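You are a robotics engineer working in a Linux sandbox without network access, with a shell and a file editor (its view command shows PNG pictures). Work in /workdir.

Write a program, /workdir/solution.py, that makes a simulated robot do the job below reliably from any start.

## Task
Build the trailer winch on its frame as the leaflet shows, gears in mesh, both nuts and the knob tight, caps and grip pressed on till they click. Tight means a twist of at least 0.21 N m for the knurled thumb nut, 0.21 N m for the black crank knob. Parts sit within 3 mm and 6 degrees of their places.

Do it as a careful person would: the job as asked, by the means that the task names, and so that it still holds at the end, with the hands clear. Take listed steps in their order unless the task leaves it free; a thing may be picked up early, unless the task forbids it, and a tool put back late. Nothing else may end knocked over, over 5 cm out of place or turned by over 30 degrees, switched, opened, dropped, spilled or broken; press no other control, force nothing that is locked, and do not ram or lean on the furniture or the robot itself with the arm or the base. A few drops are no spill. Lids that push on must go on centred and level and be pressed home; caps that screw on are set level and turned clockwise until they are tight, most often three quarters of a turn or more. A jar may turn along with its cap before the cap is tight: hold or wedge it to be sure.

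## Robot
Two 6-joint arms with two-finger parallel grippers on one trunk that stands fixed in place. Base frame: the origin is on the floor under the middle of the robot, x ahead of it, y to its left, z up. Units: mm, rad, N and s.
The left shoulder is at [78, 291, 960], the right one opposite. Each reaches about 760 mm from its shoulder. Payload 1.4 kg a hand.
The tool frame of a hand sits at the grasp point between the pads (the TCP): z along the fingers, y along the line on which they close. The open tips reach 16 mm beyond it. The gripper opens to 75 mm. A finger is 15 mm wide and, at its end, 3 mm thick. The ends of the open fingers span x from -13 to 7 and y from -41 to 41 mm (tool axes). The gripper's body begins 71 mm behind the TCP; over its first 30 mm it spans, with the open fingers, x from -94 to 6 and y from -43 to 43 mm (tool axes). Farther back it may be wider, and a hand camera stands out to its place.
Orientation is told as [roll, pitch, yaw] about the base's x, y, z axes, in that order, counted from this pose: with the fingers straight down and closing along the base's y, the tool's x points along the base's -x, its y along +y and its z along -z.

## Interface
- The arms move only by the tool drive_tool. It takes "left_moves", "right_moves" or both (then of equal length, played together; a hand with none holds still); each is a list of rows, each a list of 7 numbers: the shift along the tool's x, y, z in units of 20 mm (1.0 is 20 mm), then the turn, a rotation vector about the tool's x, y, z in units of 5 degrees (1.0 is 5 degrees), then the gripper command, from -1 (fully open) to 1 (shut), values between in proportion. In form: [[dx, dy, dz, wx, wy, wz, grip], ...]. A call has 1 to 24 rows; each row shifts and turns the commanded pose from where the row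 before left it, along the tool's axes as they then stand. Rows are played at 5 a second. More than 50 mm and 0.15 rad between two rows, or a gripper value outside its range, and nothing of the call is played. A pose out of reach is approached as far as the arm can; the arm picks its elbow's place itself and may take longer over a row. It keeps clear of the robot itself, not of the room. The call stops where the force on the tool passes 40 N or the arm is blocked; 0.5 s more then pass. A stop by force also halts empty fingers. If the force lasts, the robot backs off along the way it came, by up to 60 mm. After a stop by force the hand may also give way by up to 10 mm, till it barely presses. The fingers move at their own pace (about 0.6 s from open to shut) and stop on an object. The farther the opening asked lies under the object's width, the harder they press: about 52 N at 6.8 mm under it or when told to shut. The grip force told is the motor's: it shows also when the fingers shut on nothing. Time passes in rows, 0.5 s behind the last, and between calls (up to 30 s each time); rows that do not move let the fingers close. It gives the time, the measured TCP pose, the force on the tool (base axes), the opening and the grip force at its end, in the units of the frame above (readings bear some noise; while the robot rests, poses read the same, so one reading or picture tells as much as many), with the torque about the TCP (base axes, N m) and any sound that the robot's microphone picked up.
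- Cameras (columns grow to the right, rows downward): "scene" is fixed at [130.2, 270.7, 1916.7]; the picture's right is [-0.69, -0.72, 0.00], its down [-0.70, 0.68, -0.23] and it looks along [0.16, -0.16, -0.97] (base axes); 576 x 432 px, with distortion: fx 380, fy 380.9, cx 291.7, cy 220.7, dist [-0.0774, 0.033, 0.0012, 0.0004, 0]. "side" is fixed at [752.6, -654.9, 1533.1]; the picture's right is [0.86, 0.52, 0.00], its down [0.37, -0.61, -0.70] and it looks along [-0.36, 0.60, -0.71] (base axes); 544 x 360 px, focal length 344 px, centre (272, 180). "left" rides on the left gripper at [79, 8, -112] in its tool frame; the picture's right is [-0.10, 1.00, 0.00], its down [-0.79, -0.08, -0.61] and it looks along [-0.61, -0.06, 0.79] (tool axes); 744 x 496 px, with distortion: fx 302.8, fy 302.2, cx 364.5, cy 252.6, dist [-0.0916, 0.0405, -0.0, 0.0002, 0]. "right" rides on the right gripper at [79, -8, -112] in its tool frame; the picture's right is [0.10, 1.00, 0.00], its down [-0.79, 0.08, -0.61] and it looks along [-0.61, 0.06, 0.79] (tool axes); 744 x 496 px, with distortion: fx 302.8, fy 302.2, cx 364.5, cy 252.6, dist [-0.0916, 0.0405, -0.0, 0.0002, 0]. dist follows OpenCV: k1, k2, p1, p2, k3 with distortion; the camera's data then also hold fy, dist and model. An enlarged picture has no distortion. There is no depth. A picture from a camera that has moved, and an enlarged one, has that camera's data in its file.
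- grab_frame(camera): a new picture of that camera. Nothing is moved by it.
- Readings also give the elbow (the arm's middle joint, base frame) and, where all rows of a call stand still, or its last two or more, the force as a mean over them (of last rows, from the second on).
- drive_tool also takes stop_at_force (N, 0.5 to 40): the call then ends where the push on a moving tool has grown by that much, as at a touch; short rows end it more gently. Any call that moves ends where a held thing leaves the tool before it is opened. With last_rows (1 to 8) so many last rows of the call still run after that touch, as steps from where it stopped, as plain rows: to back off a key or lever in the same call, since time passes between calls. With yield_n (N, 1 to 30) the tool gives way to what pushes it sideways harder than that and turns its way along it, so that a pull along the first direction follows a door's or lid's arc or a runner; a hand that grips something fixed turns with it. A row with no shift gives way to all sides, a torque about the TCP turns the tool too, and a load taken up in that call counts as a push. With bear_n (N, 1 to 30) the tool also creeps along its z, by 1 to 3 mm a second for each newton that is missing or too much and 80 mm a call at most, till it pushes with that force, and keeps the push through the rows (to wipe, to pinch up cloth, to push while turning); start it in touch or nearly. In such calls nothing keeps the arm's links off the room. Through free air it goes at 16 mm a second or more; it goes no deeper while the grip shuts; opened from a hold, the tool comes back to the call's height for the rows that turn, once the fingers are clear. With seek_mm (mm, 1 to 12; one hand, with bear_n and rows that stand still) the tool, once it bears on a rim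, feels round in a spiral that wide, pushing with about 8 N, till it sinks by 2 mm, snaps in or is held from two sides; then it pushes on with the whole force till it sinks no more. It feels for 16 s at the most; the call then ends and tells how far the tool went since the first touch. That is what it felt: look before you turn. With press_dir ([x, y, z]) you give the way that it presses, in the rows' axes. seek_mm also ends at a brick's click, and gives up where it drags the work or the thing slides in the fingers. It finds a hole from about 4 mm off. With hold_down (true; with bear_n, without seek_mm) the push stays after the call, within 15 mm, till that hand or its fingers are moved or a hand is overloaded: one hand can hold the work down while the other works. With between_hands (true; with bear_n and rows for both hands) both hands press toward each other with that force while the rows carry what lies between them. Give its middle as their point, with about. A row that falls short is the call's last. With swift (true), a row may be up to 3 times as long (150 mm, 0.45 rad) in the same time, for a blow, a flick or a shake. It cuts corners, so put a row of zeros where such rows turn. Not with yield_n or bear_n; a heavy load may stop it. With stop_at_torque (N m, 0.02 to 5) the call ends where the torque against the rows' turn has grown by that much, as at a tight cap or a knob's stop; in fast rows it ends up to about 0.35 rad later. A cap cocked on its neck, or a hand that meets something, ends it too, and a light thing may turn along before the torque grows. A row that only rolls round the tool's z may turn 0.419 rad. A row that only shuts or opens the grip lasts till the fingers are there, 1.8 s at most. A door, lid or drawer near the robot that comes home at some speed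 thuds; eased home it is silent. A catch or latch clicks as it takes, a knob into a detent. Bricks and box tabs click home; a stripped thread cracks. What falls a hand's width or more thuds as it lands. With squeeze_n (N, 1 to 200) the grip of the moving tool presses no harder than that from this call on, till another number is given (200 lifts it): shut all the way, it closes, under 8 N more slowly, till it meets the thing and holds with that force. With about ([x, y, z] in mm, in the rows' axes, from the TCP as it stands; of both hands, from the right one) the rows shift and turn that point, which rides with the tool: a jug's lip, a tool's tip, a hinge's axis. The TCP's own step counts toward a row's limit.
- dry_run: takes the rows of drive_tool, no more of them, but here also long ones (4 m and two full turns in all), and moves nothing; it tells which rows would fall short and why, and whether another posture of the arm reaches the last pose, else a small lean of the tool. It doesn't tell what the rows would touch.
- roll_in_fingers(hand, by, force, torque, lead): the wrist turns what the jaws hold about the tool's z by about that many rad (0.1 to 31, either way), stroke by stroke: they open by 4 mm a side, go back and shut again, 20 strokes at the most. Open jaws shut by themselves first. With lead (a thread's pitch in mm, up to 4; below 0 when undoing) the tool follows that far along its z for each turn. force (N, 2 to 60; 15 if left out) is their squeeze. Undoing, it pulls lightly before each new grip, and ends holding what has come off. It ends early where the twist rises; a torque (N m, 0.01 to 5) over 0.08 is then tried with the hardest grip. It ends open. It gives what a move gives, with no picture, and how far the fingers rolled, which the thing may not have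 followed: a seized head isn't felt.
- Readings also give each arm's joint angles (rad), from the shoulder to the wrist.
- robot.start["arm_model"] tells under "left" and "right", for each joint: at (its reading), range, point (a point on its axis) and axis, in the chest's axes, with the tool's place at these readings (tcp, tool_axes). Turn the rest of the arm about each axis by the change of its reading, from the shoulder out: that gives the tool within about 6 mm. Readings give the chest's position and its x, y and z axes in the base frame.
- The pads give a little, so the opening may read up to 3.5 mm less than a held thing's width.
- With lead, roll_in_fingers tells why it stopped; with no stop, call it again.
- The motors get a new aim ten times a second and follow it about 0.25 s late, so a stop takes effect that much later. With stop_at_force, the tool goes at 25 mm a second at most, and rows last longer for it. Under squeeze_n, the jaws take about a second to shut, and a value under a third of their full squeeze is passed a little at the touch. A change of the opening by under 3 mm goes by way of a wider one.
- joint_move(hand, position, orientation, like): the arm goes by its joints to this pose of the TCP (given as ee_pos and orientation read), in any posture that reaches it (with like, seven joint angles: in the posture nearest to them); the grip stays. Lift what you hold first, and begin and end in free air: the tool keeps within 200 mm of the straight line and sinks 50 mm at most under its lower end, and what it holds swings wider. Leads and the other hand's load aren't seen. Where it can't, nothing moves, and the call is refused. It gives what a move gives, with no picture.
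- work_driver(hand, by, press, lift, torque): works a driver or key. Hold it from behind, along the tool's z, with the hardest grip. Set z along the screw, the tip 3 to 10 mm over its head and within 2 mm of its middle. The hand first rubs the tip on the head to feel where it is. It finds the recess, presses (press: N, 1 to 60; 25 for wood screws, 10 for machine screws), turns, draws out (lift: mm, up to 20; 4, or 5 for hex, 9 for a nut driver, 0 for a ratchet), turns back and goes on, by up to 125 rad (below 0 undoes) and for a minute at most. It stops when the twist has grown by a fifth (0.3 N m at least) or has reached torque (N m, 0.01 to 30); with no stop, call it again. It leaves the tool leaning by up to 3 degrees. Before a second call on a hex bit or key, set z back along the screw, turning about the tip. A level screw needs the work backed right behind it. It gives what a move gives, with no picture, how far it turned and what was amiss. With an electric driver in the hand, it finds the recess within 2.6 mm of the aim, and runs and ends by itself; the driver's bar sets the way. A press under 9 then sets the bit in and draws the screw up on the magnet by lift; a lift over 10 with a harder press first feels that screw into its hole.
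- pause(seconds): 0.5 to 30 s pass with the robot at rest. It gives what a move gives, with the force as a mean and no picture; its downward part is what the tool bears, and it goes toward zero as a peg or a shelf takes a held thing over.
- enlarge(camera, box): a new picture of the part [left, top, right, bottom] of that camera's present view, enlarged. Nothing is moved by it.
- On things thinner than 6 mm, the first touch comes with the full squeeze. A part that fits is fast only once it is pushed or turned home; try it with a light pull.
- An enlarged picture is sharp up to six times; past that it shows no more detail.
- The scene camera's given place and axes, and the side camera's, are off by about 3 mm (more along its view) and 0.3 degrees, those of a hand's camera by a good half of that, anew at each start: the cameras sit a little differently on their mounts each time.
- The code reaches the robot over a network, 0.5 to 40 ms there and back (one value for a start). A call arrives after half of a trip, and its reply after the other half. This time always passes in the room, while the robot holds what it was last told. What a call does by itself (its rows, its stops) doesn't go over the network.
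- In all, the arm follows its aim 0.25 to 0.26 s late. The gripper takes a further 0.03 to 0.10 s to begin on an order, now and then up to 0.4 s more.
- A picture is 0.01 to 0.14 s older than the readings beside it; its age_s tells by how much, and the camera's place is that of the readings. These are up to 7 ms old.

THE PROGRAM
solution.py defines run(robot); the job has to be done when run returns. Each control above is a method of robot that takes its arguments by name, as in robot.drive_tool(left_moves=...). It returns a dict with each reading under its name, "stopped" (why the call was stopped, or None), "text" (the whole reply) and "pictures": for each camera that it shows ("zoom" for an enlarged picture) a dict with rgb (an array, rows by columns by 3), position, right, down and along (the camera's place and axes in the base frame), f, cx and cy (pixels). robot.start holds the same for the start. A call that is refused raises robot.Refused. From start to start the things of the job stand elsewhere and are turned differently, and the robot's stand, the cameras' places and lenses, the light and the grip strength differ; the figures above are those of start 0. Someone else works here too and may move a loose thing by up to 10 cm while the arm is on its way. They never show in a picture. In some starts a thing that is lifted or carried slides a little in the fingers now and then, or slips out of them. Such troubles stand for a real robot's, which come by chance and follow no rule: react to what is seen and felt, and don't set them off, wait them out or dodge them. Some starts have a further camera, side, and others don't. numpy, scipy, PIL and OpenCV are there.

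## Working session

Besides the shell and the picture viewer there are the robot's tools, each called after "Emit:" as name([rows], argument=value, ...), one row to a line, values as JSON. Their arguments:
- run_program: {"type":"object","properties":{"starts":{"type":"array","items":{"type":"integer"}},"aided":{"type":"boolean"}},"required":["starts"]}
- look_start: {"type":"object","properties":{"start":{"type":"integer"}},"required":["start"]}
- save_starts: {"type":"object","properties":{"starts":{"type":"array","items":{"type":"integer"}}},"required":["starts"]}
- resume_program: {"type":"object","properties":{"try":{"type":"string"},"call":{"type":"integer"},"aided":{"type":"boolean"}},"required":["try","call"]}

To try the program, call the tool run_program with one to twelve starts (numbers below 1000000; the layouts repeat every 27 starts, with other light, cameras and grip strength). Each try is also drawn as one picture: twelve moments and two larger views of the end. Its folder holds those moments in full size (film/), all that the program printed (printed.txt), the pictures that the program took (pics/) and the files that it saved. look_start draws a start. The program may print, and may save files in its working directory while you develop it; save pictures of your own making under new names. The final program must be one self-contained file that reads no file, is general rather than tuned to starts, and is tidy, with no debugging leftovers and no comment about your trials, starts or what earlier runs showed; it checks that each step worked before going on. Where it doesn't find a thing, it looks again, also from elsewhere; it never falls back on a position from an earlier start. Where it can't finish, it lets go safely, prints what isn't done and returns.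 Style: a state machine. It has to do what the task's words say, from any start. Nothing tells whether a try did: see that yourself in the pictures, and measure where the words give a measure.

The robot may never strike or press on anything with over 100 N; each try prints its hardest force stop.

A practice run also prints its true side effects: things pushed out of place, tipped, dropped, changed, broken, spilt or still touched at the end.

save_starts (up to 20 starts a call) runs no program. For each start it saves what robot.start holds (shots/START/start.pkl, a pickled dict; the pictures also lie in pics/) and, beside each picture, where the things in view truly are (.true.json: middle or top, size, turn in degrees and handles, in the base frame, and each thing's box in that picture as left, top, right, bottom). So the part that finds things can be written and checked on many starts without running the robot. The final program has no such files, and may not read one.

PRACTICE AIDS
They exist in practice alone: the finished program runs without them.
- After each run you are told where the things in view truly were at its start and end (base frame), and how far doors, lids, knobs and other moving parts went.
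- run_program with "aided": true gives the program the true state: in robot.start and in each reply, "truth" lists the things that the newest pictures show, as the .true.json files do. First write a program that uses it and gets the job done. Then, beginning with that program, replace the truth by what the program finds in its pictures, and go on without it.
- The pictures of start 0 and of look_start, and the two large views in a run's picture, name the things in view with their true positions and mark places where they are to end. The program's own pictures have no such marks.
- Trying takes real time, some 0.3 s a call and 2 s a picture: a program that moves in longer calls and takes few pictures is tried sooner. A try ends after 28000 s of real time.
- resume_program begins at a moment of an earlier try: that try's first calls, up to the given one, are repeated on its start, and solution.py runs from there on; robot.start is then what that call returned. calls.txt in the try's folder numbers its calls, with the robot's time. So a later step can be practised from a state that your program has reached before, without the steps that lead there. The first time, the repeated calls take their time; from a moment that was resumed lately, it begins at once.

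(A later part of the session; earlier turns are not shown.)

```bash
cd /workdir; python3 dev/sheet.py view/v24a.png 3 520 runs/028_start24/ov/{0464_bush,0497_bush,0553_bush}.jpg; cat src/a_geometry.py | sed -n 1,156p | grep -E "^def |^[A-Z_]+ =|^import|^from"; cat src/f_tracker.py; grep -E "\->" runs/024_start0/notes.txt | cut -c1-120
```

```text
import contextlib
import functools
import itertools
from dataclasses import dataclass
import cv2
import numpy as np
from scipy.linalg import block_diag
from scipy.spatial import ConvexHull
from scipy.spatial.distance import cdist
from scipy.spatial.transform import Rotation
DEG = np.pi / 180
UP = np.array([0.0, 0.0, 1.0])
FINGERS_DOWN = np.diag([-1.0, 1.0, -1.0])
BENCH_Z = 740.0
def rx(a):
def ry(a):
def rz(a):
def rot(vector):
def rotvec(matrix):
def pose(position=(0, 0, 0), axes=None):
def upright(x, y, z, yaw=0.0):
def inv(p):
def apply(p, points):
def shifted(p, by):
def raised(p, height):
def turned(p, centre, axes):
def nudge(step):
def step_of(p):
def adjoint(p):
def spread(*deviations):
def between(a, b, share):
def distance_between(a, b, lever):
def yaw_of(p):
def bearing(v):
def lean_of(p):
def wrap(angle, period=2 * np.pi):
def norm(v):
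def unit(v):
def note(*what):  # DEV
def mishap_note(mishap):  # DEV
def checkpoint(*what):  # DEV
def show(*what):  # DEV
from e_survey import *


# ----------------------------------------------------------------- tracker

class Tracker:
    """One Kalman filter over the arms' errors, the cameras' mounts and the things' poses.

    Each of these has a pose, a carrier that it rides on, slopes() and correct(step).
    """

    def __init__(self):
        self.slots = {}
        self.doubt = np.zeros((0, 0))

    def enter(self, node, doubt):
        """Starts on something new, or afresh on something known."""
        if node not in self.slots:
            self.slots[node] = np.arange(len(doubt)) + len(self.doubt)
            self.doubt = block_diag(self.doubt, doubt)
        self.fade(self.slots[node], 0.0, doubt)

    def fade(self, slot, kept, doubt):
        self.doubt[slot] *= kept
        self.doubt[:, slot] *= kept
        self.doubt[np.ix_(slot, slot)] += doubt

    def loosen(self, node, doubt):
        self.fade(self.slots[node], 1.0, doubt)

    def slopes(self, node, seen_from, pivot):
        """How the node moves against the other one with each unknown, in the pivot's axes."""
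        out = np.zeros((6, len(self.doubt)))
        for link, sign in ((node, 1), (seen_from, -1)):
            while link is not None:
                out[:, self.slots[link]] += sign * link.slopes()
                link = link.carrier
        return adjoint(inv(pivot)) @ out

    def expect(self, slopes):
        return slopes @ self.doubt @ slopes.T

    def accept(self, slopes, step, before, after):
        """Takes in that a quantity is off by that step, its doubt falling from before to after."""
        gain = np.linalg.solve(before, slopes @ self.doubt).T
        self.doubt = self.doubt - gain @ (before - after) @ gain.T
        self.doubt = (self.doubt + self.doubt.T) / 2
        change = gain @ step
        for node, slot in self.slots.items():
            node.correct(change[slot])

    def measure(self, slopes, surprise, noise):
        before = self.expect(slopes) + noise / 2
        gain = before @ np.linalg.inv(before + noise / 2)
        self.accept(slopes, gain @ surprise, before, before - gain @ before)

    def hand_over(self, thing, carrier, place=None):
        """From now on the thing rides on that carrier, where it is or at a new place."""
        place = thing.pose if place is None else place
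        change = np.eye(len(self.doubt))
        change[self.slots[thing]] = self.slopes(thing, carrier, place)
        self.doubt = change @ self.doubt @ change.T
        thing.local = place if carrier is None else inv(carrier.pose) @ place
        thing.carrier = carrier
[39 65]   -> left tilt 0 cost 0.5 True heading -45 -15 [362.38   1.47 740.  ] [469.94 266.31 764.07]
[84 132]   -> right tilt 60 cost 5.9 False heading 100 85 [371.04 130.3  749.5 ] [343.82 147.85 749.5 ]
[109 174]   -> left tilt 50 cost 1.4 True heading -94 0 [342.81 147.72 749.5 ] [470.04 266.36 764.13]
[147 235]   -> right tilt 30 cost 0.7 True heading 15 45 [ 385.24 -195.34  740.  ] [470.44  13.93 869.25]
[189 295]   -> right tilt 70 cost 4.1 True heading -8 150 [ 375.4  -360.12  753.4 ] [470.52  13.83 869.22]
[216 339]   -> right tilt 40 cost 0.6 True heading -20 78 [558.93 -42.24 744.08] [470.21 128.62 748.79]
[258 402]   -> right tilt 75 cost 2.4 True heading 47 42 [ 318.45 -207.56  754.26] [470.18 128.66 748.79]
```

View /workdir/view/v24a.png

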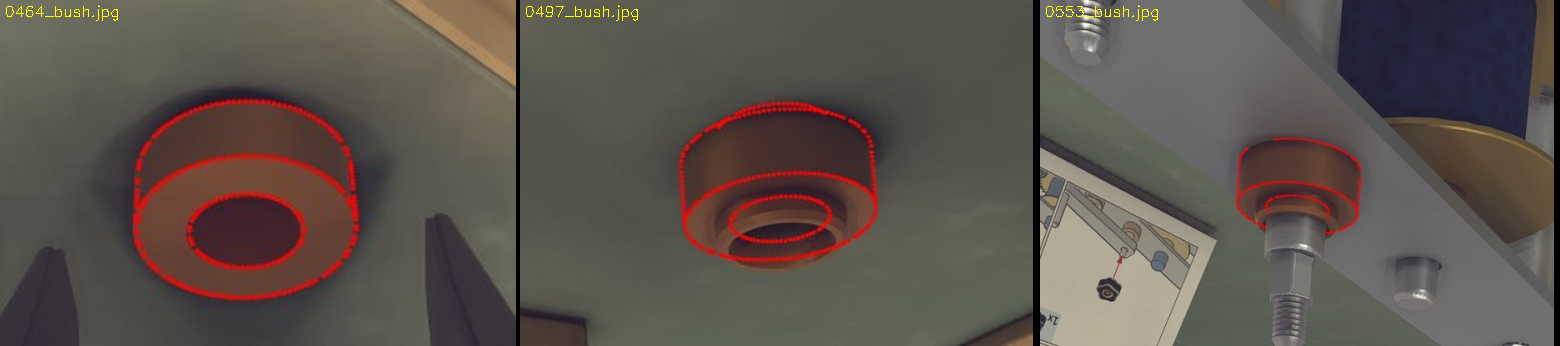

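```bash
cd /workdir && wc -l src/*.py && cat src/a_geometry.py src/g_arm.py
```

```text
   156 src/a_geometry.py
   178 src/b_shapes.py
   185 src/c_parts.py
   222 src/d_vision.py
   177 src/e_survey.py
    64 src/f_tracker.py
   356 src/g_arm.py
   257 src/h_scene.py
   157 src/i_routes.py
   315 src/j_plans.py
    80 src/k_steps.py
   336 src/l_skills.py
   238 src/m_fastening.py
   221 src/n_main.py
  2942 total
"""Builds the trailer winch on its frame, step by step as the leaflet shows."""
import contextlib
import functools
import itertools
from dataclasses import dataclass

import cv2
import numpy as np
from scipy.linalg import block_diag
from scipy.spatial import ConvexHull
from scipy.spatial.distance import cdist
from scipy.spatial.transform import Rotation

cv2.setNumThreads(1)

# ---------------------------------------------------------------- geometry
# Lengths are in mm, angles in rad, and a pose is a 4 x 4 matrix.

DEG = np.pi / 180
UP = np.array([0.0, 0.0, 1.0])
FINGERS_DOWN = np.diag([-1.0, 1.0, -1.0])
BENCH_Z = 740.0


def rx(a):
    c, s = np.cos(a), np.sin(a)
    return np.array([[1, 0, 0], [0, c, -s], [0, s, c]])


def ry(a):
    c, s = np.cos(a), np.sin(a)
    return np.array([[c, 0, s], [0, 1, 0], [-s, 0, c]])


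def rz(a):
    c, s = np.cos(a), np.sin(a)
    return np.array([[c, -s, 0], [s, c, 0], [0, 0, 1]])


def rot(vector):
    return cv2.Rodrigues(np.array(vector, float))[0]


def rotvec(matrix):
    m = np.array(matrix[:3, :3])
    half = np.array([m[2, 1] - m[1, 2], m[0, 2] - m[2, 0], m[1, 0] - m[0, 1]]) / 2
    sine, cosine = np.linalg.norm(half), (np.trace(m) - 1) / 2
    if cosine < -0.9:
        return cv2.Rodrigues(m)[0].ravel()
    return half * (np.arctan2(sine, cosine) / sine if sine > 1e-12 else 1.0)


def pose(position=(0, 0, 0), axes=None):
    out = np.eye(4)
    out[:3, 3] = position
    if axes is not None:
        out[:3, :3] = axes
    return out


def upright(x, y, z, yaw=0.0):
    return pose((x, y, z), rz(yaw))


def inv(p):
    return pose(-p[:3, :3].T @ p[:3, 3], p[:3, :3].T)


def apply(p, points):
    return np.asarray(points, float) @ p[:3, :3].T + p[:3, 3]


def shifted(p, by):
    return pose(by) @ p


def raised(p, height):
    return shifted(p, UP * height)


def turned(p, centre, axes):
    """The pose p after a turn about a point, both given in p's outer frame."""
    return pose(centre, axes) @ pose(-np.asarray(centre, float)) @ p


def nudge(step):
    """A small motion (shift, rotation vector) as a pose."""
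    return pose(step[:3], rot(step[3:]))


def step_of(p):
    return np.r_[p[:3, 3], rotvec(p)]


def adjoint(p):
    """Maps a small motion in p's axes to the same motion in the outer frame."""
    out = np.zeros((6, 6))
    out[:3, :3] = out[3:, 3:] = p[:3, :3]
    out[:3, 3:] = np.cross(p[:3, 3], p[:3, :3].T).T
    return out


def spread(*deviations):
    return np.diag(np.square(deviations, dtype=float))


def between(a, b, share):
    return pose(a[:3, 3] + (b[:3, 3] - a[:3, 3]) * share,
                a[:3, :3] @ rot(rotvec(inv(a) @ b) * share))


def distance_between(a, b, lever):
    """How far apart two poses are, their turn counted at that lever."""
    return norm(step_of(inv(a) @ b) * np.repeat([1, lever], 3))


def yaw_of(p):
    return np.arctan2(p[1, 0] - p[0, 1], p[0, 0] + p[1, 1])


def bearing(v):
    return np.arctan2(v[1], v[0])


def lean_of(p):
    return np.arccos(np.clip(p[2, 2], -1, 1))


def wrap(angle, period=2 * np.pi):
    return (angle + period / 2) % period - period / 2


def norm(v):
    return np.linalg.norm(v, axis=-1)


def unit(v):
    return v / np.maximum(norm(v), 1e-9)[..., None]


def note(*what):  # DEV
    print(*what)  # DEV


def mishap_note(mishap):  # DEV
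    import traceback  # DEV
    if isinstance(mishap, TimeoutError): raise mishap  # DEV
    note("MISHAP", repr(mishap), "" if type(mishap).__name__ in ("Stopped", "Lost") else traceback.format_exc()[-700:])  # DEV


def checkpoint(*what):  # DEV
    pass  # DEV


def show(*what):  # DEV
    pass  # DEV
from f_tracker import *

# -------------------------------------------------------------------- arms
# The six joints: swing, shoulder, elbow, wrist pitch, wrist yaw, roll.

SIDES = {"left": 1, "right": -1}
LINKS = np.array([264.0, 252.24, 74.0])
ELBOW_KINK = 0.24017
WRIST_TO_TCP = np.array([44.0, 0.0, 166.3])
JOINT_AXES = np.array([(0, 0, 1), (0, 1, 0), (0, 1, 0), (0, 1, 0), (-1, 0, 0), (0, 0, 1)], float)
JOINT_LOW = np.array([-2.0, -0.9, 0.5, -1.49, -1.49, -2.015])
JOINT_HIGH = np.array([2.0, 2.015, 2.7, 1.49, 1.49, 2.015])
EASY_ELBOW = 0.66
# Each link's mass in kg, and where it lies from the link's joint.
MASSES = ((1.2, (0, 0, 132)), (1.0, (0, 0, 126)), (0.45, (0, 0, 37)), (0.4, (0, 0, 20)),
          (0.6, (0, 0, 80)))
STIFFNESS = np.array([80, 80, 80, 10, 10, 10]) * 1e3    # N mm to a rad
FRICTION = np.array([7, 16, 13, 12, 12, 8]) * 1e-3       # as dead bands
FULL_OPENING = 75.0
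NO_FORCE = (0.0, (0, 0, 0))    # an upward force that the tool exerts, and the point where it does
# An arm's errors: joint offsets, bending under weight, shift and lean of its foot, link lengths,
# and what is left at the tool in the present posture.
OFFSETS, BENDING, FOOT, LENGTHS, REST = np.split(np.arange(24), [6, 10, 15, 18])
REST_DOUBT = spread(0.4, 0.4, 0.4, 0.002, 0.002, 0.002)
ARM_DOUBT = block_diag(spread(0.6, 0.8, 1.0, 3.5, 2.8, 3.0) * DEG ** 2,
                       spread(0.3, 2, 3, 6) * 1e-6, spread(20, 12, 7, 0.014, 0.014),
                       spread(1, 1, 1), REST_DOUBT)


def chain(q, links=LINKS):
    """The poses of the six joints and of the tool, from the arm's foot."""
    frames = [pose(axes=rz(q[0]))]
    for shift, axes in (((20, 0, 0), ry(q[1])), ((0, 0, links[0]), ry(q[2] - ELBOW_KINK)),
                        ((0, 0, links[1]), ry(q[3] + ELBOW_KINK)), ((0, 0, links[2]), rx(-q[4])),
                        (0, rz(q[5])), (WRIST_TO_TCP, None)):
        frames.append(frames[-1] @ pose(shift, axes))
    return np.array(frames)


def joints_for(tool, links=LINKS):
    """The joint angles for a tool pose from the foot; the elbow is overbent if out of reach."""
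    wrist = apply(tool, -WRIST_TO_TCP)
    swing = bearing(wrist)
    axes = rz(-swing) @ tool[:3, :3]
    pitch, yaw = np.arctan2(axes[0, 2], axes[2, 2]) % (2 * np.pi), np.arcsin(axes[1, 2].clip(-1, 1))
    roll = bearing((rx(yaw) @ ry(-pitch) @ axes)[:, 0])
    out = np.hypot(*wrist[:2]) - 20 - links[2] * np.sin(pitch)
    up = wrist[2] - links[2] * np.cos(pitch)
    cosine = (out ** 2 + up ** 2 - links[0] ** 2 - links[1] ** 2) / (2 * links[0] * links[1])
    bend = np.arccos(np.clip(cosine, -1, 1))
    shoulder = np.arctan2(out, up) - np.arctan2(np.sin(bend), links[0] / links[1] + np.cos(bend))
    elbow = bend + ELBOW_KINK
    return np.array([swing, shoulder, elbow, pitch - shoulder - elbow, yaw, roll])


def jacobian(frames, point):
    axes = np.einsum("nij,nj->ni", frames[:6, :3, :3], JOINT_AXES)
    return np.hstack([np.cross(axes, point - frames[:6, :3, 3]), axes]).T


def weight_torques(frames):
    """What the arm's own weight puts on each joint, in N m."""
    axes = np.einsum("nij,nj->ni", frames[:6, :3, :3], JOINT_AXES)
    torques = np.zeros(6)
    for link, (mass, centre) in enumerate(MASSES, 1):
        lever = apply(frames[link], centre) - frames[:6, :3, 3]
        moment = lever[:, 0] * axes[:, 1] - lever[:, 1] * axes[:, 0]
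        torques[:link + 1] += 9.81e-3 * mass * moment[:link + 1]
    return torques


def leeway(q):
    """How far the joints are from their limits."""
    return min((q - JOINT_LOW).min(), (JOINT_HIGH - q).min())


def tool_axes(heading, tilt):
    """Fingers that close level and lean from straight down toward the heading."""
    return rz(heading) @ ry(-tilt) @ FINGERS_DOWN


class Stopped(Exception):
    """The arm has run into something."""


class Lost(Exception):
    """A part is not where it was believed to be."""


class Arm:
    def __init__(self, robot, hand, tracker):
        self.robot, self.hand, self.tracker = robot, hand, tracker
        self.side = SIDES[hand]
        self.foot = pose((60, 300 * self.side, 960))
        self.carrier = self.held = self.partner = None
        self.errors = np.zeros(len(ARM_DOUBT))
        self.errors[[1, *BENDING]] = -0.01, 0.0011, 0.0, 0.008, 0.01
        self.sag = np.zeros(6)
        self.load = self.push = NO_FORCE
        self.opening, self.squeeze = FULL_OPENING, 200
        self.q, self.clicks, self.held_width = None, 0, 0.0
        self.moving = self.adrift = False
        self.read(robot.start)
        self.command, self.aim = self.reading, self.q
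        self.eye = Thing("camera", np.eye(4), self)
        self.lens = View(robot.start["pictures"][hand])
        self.mount = inv(self.reading) @ self.lens.camera
        tracker.enter(self, ARM_DOUBT)
        tracker.enter(self.eye, spread(1.7, 1.7, 1.7, 0.003, 0.003, 0.003))
        tracker.measure(tracker.slopes(self, None, pose(self.at))[:3],
                        self.reading[:3, 3] - self.at, spread(10, 10, 8))

    # -- where it is

    def read(self, reply):
        self.width = reply[f"{self.hand}_grip_width"]
        self.force = np.array(reply[f"{self.hand}_contact_force"])
        self.torque = np.array(reply[f"{self.hand}_torque"])
        roll, pitch, yaw = reply[f"{self.hand}_orientation"]
        self.observe(pose(reply[f"{self.hand}_ee_pos"], rz(yaw) @ ry(pitch) @ rx(roll) @ FINGERS_DOWN))

    def observe(self, reading):
        self.reading = reading
        q = joints_for(inv(self.foot) @ reading)
        if self.q is not None:
            kept = np.exp(-norm(q - self.q) / 0.5)
            outward = np.r_[unit(apply(inv(reading), self.foot[:3, 3])), 0, 0, 0]
            stretch = outward * 7 * np.exp(-5 * (min(q[2], self.elbow(self.frames(q)[-1])) - ELBOW_KINK) ** 2)
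            self.errors[REST] *= kept
            self.tracker.fade(self.tracker.slots[self][REST], kept,
                              (1 - kept ** 2) * (REST_DOUBT + np.outer(stretch, stretch)))
        self.q, self._slopes = q, None
        self.correct(0)

    def correct(self, step):
        self.errors = self.errors + step
        self.pose = self.frames(self.q)[-1]
        self.at = self.pose[:3, 3]

    def gripper(self, tool=None, width=None):
        tool = self.pose if tool is None else tool
        half = (self.width if width is None else width) / 2
        return [Thing("finger", tool @ pose((0, half, 0))), Thing("thumb", tool @ pose((0, -half, 0))),
                Thing("palm", tool)]

    def slopes(self):
        if self._slopes is None:
            probes = np.sqrt(ARM_DOUBT) * 1e-3
            self._slopes = np.stack([
                step_of(self.frames(self.q, self.errors + d)[-1] @ inv(self.pose)) / d.max()
                for d in probes], 1)
        return self._slopes

    def true_foot(self, errors):
        return self.foot @ nudge(np.r_[errors[FOOT], 0])

    @staticmethod
    def joint_errors(q, errors):
        return errors[OFFSETS] + np.r_[0, errors[BENDING], 0] * weight_torques(chain(q))

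    def frames(self, q, errors=None):
        """Where the joints and the tool truly are when the joints read so."""
        errors = self.errors if errors is None else errors
        frames = self.true_foot(errors) @ chain(q + self.joint_errors(q, errors),
                                                LINKS + errors[LENGTHS])
        frames[-1] = frames[-1] @ nudge(errors[REST])
        return frames

    def elbow(self, tool):
        """How far the elbow is truly bent with the tool there. A stretched arm reads badly."""
        return joints_for(shifted(tool, -self.foot[:3, 3]))[2]

    def solve(self, tool, least_elbow=JOINT_LOW[2]):
        """What the joints read with the tool truly there; None if it is out of reach."""
        q = joints_for(inv(self.true_foot(self.errors)) @ tool @ inv(nudge(self.errors[REST])),
                       LINKS + self.errors[LENGTHS])
        if leeway(q) < -0.15 or min(q[2], self.elbow(tool)) < least_elbow:
            return None
        q = q - self.joint_errors(q - self.errors[OFFSETS], self.errors)
        return q if leeway(q) > 0.01 else None

    def solve_near(self, tool, least_elbow=JOINT_LOW[2]):
        """The joints for that pose, drawn in toward the foot as far as is needed to reach it."""
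        inward = unit((self.foot[:3, 3] - tool[:3, 3]) * (1, 1, 0))
        for distance in np.arange(0, 20) ** 2:
            q = self.solve(shifted(tool, inward * distance), least_elbow)
            if q is not None:
                return q
        return None

    def reach(self, tool, least_elbow=JOINT_LOW[2]):
        q = self.solve_near(tool, least_elbow)
        if q is None:
            raise Stopped("out of reach")
        return q

    # -- how it moves

    def command_for(self, q):
        """The pose to command, so that the soft joints rest at these angles under their load."""
        frames = chain(q)
        give = sum(jacobian(frames, apply(frames[-1], point))[2] * force / STIFFNESS
                   for force, point in (self.load, self.push))
        return self.foot @ chain(np.clip(q - self.sag + give, JOINT_LOW, JOINT_HIGH))[-1]

    @contextlib.contextmanager
    def bearing(self, force, point):
        """Moves made meanwhile press that point of the tool down with this force."""
        self.push = -force, point
        try:
            yield
        finally:
            self.push = NO_FORCE

    def row(self, step=np.zeros(6)):
        return np.r_[step / np.repeat([20, 5 * DEG], 3), 1 - 2 * self.opening / FULL_OPENING].tolist()

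    def rows_through(self, poses):
        return [self.row(step_of(inv(a) @ b)) for a, b in itertools.pairwise([self.command, *poses])]

    def commands(self, path):
        """A pose for each of these joint angles, and more between them where the step is long."""
        poses = [self.command]
        for before, q in itertools.pairwise([self.q, *path]):
            start, goal = poses[-1], self.command_for(q)
            step = step_of(inv(start) @ goal)
            bending = abs(q[2] - before[2]) / max(0.05, 0.25 * (min(q[2], before[2]) - ELBOW_KINK))
            count = int(max(norm(step[:3]) / 49, norm(step[3:]) / 0.148, bending)) + 1
            poses += [between(start, goal, (k + 1) / count) for k in range(count)]
        return poses[1:]

    def allows(self, path):
        """Whether the robot itself finds that way free."""
        few = path[::-(len(path) // 24 + 1)][::-1]
        try:
            reply = self.robot.dry_run(**{f"{self.hand}_moves": self.rows_through(map(self.command_for, few))})
        except self.robot.Refused:
            return False
        return "short" not in reply["text"]

    def take_in(self, reply):
        """Notes what a call tells of both arms, and raises what has gone wrong."""
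        stop = reply["stopped"] or "out of reach" * ("out of reach" in reply["text"])
        self.adrift |= bool(stop)
        for arm in (self, self.partner):
            arm.read(reply)
            arm.clicks += "heard" in reply["text"] and "snap" in reply["text"].split("heard")[1]
            if reply["stopped"] or stop and arm is self:
                arm.command, arm.aim = arm.reading, arm.q
        for arm in (self, self.partner):
            if arm.held and arm.width < arm.held_width - 5:
                raise Lost(f"the {arm.unload(None).kind} has slipped out")
        if stop:
            raise Stopped(stop)

    def drive(self, rows, **options):
        reply = self.robot.drive_tool(**{f"{self.hand}_moves": rows}, squeeze_n=self.squeeze, **options)
        self.moving = True
        for row in rows:
            self.command = self.command @ nudge(row[:6] * np.repeat([20, 5 * DEG], 3))
        self.take_in(reply)

    def unload(self, carrier):
        """Notes that what the hand held now rests on that carrier."""
        thing, self.held, self.load = self.held, None, NO_FORCE
        self.tracker.hand_over(thing, carrier)
        return thing

    def anchor(self):
        """After a stop, makes the commanded pose exactly known again; in free air only."""
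        if self.adrift:
            angles = Rotation.from_matrix(self.reading[:3, :3] @ FINGERS_DOWN).as_euler("xyz")
            command, self.adrift = self.reading, False
            with contextlib.suppress(self.robot.Refused):
                self.take_in(self.robot.joint_move(hand=self.hand, position=command[:3, 3].tolist(),
                                                   orientation=angles.tolist()))
                self.command, self.aim = command, self.q

    def play(self, path, **options):
        """Commands these joint angles."""
        rows = self.rows_through(self.commands(path))
        for first in range(0, len(rows), 24):
            self.drive(rows[first:first + 24], **options)
        self.aim = path[-1]

    def rest(self):
        """Waits until the arm stands still."""
        for _ in range(4 * self.moving):
            before = self.reading
            self.take_in(self.robot.pause(seconds=0.5))
            if distance_between(before, self.reading, 150) < 1.5:
                break
        self.moving = False

    def follow(self, path, **options):
        """Goes through these joint angles, each moving joint led by its dead band."""
        led, stuck, sense = [], self.q, np.zeros(6)
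        for q in path:
            moving = np.abs(q - stuck) > 1.5e-3
            sense, stuck = np.where(moving, np.sign(q - stuck), sense), np.where(moving, q, stuck)
            led.append(q + 0.8 * FRICTION * sense)
        self.play([*led, led[-1]], **options)
        self.aim = self.q

    def line(self, goal, stride):
        """The joint angles along the tool's straight way to that pose."""
        step = step_of(inv(self.pose) @ goal)
        count = int(max(norm(step[:3]) / stride, norm(step[3:]) / 0.1)) + 1
        path = [self.solve_near(between(self.pose, goal, (k + 1) / count)) for k in range(count)]
        return [q for q in path if q is not None] or [self.q]

    def slide(self, goal, stride=12.0):
        self.follow(self.line(goal, stride))

    def shiver(self, q, rows=10):
        """A dying shiver, after which friction leaves the joints nearly where they are told."""
        swing = FRICTION * (1, 1, -1, 1, 1, 1)
        self.play([q + swing * (-1) ** (k + 1) * size
                   for k, size in enumerate(np.linspace(1.7, 0.7, rows))] + [q])

    def settle(self, goal, point=(0, 0, 0), above=0.0, within=0.7):
        """Comes to rest in free air where sinking by `above` would bring the point to its goal."""
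        self.anchor()
        q, place = self.reach(goal), apply(goal, point)
        way = jacobian(self.frames(q), place)[:3, 1]
        q[1] += above / way[2]
        for attempt in range(9):
            off = apply(self.pose, point) - place
            miss = norm(off - way * off[2] / way[2] if above else off)
            note("  settle", np.round((self.q - q) * 1e3, 1), "miss %.1f dz %.1f" % (miss, off[2] - above), np.round(self.sag * 1e3))
            turn = norm(rotvec(inv(goal) @ self.pose))
            if max(miss, 0.3 * abs(off[2] - above), 40 * turn) < within * max(1, 0.35 * attempt):
                return
            if miss > 12 and attempt > 1:
                break
            self.shiver(q)
            self.sag = np.clip(0.95 * self.sag + 0.4 * np.clip(self.q - q, -0.015, 0.015), -0.025, 0.025)
        if miss > 2 + within:
            self.sag = np.zeros(6)
            raise Stopped("something is in the hand's way")

    def sink(self, depth, slack=1.0):
        """Lowers the tool by the shoulder alone, which keeps what settle has gained."""
        shoulder, level = np.eye(6)[1], self.at[2] - depth
        q = self.q - shoulder * depth / jacobian(self.frames(self.q), self.at)[2, 1]
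        for lead in (0.8, 1.05, 1.3):
            self.play([q + shoulder * FRICTION * lead] * 2)
            note("  sink", round(depth, 1), "left %.1f" % (self.at[2] - level))
            if self.at[2] < level + slack:
                break
        self.aim = self.q

    def grip(self, opening, squeeze=200):
        rows = self.rows_through(self.commands([self.aim]))[-23:]
        self.opening, self.squeeze = np.clip(opening, 0, FULL_OPENING), squeeze
        self.drive(rows + [self.row()])
```

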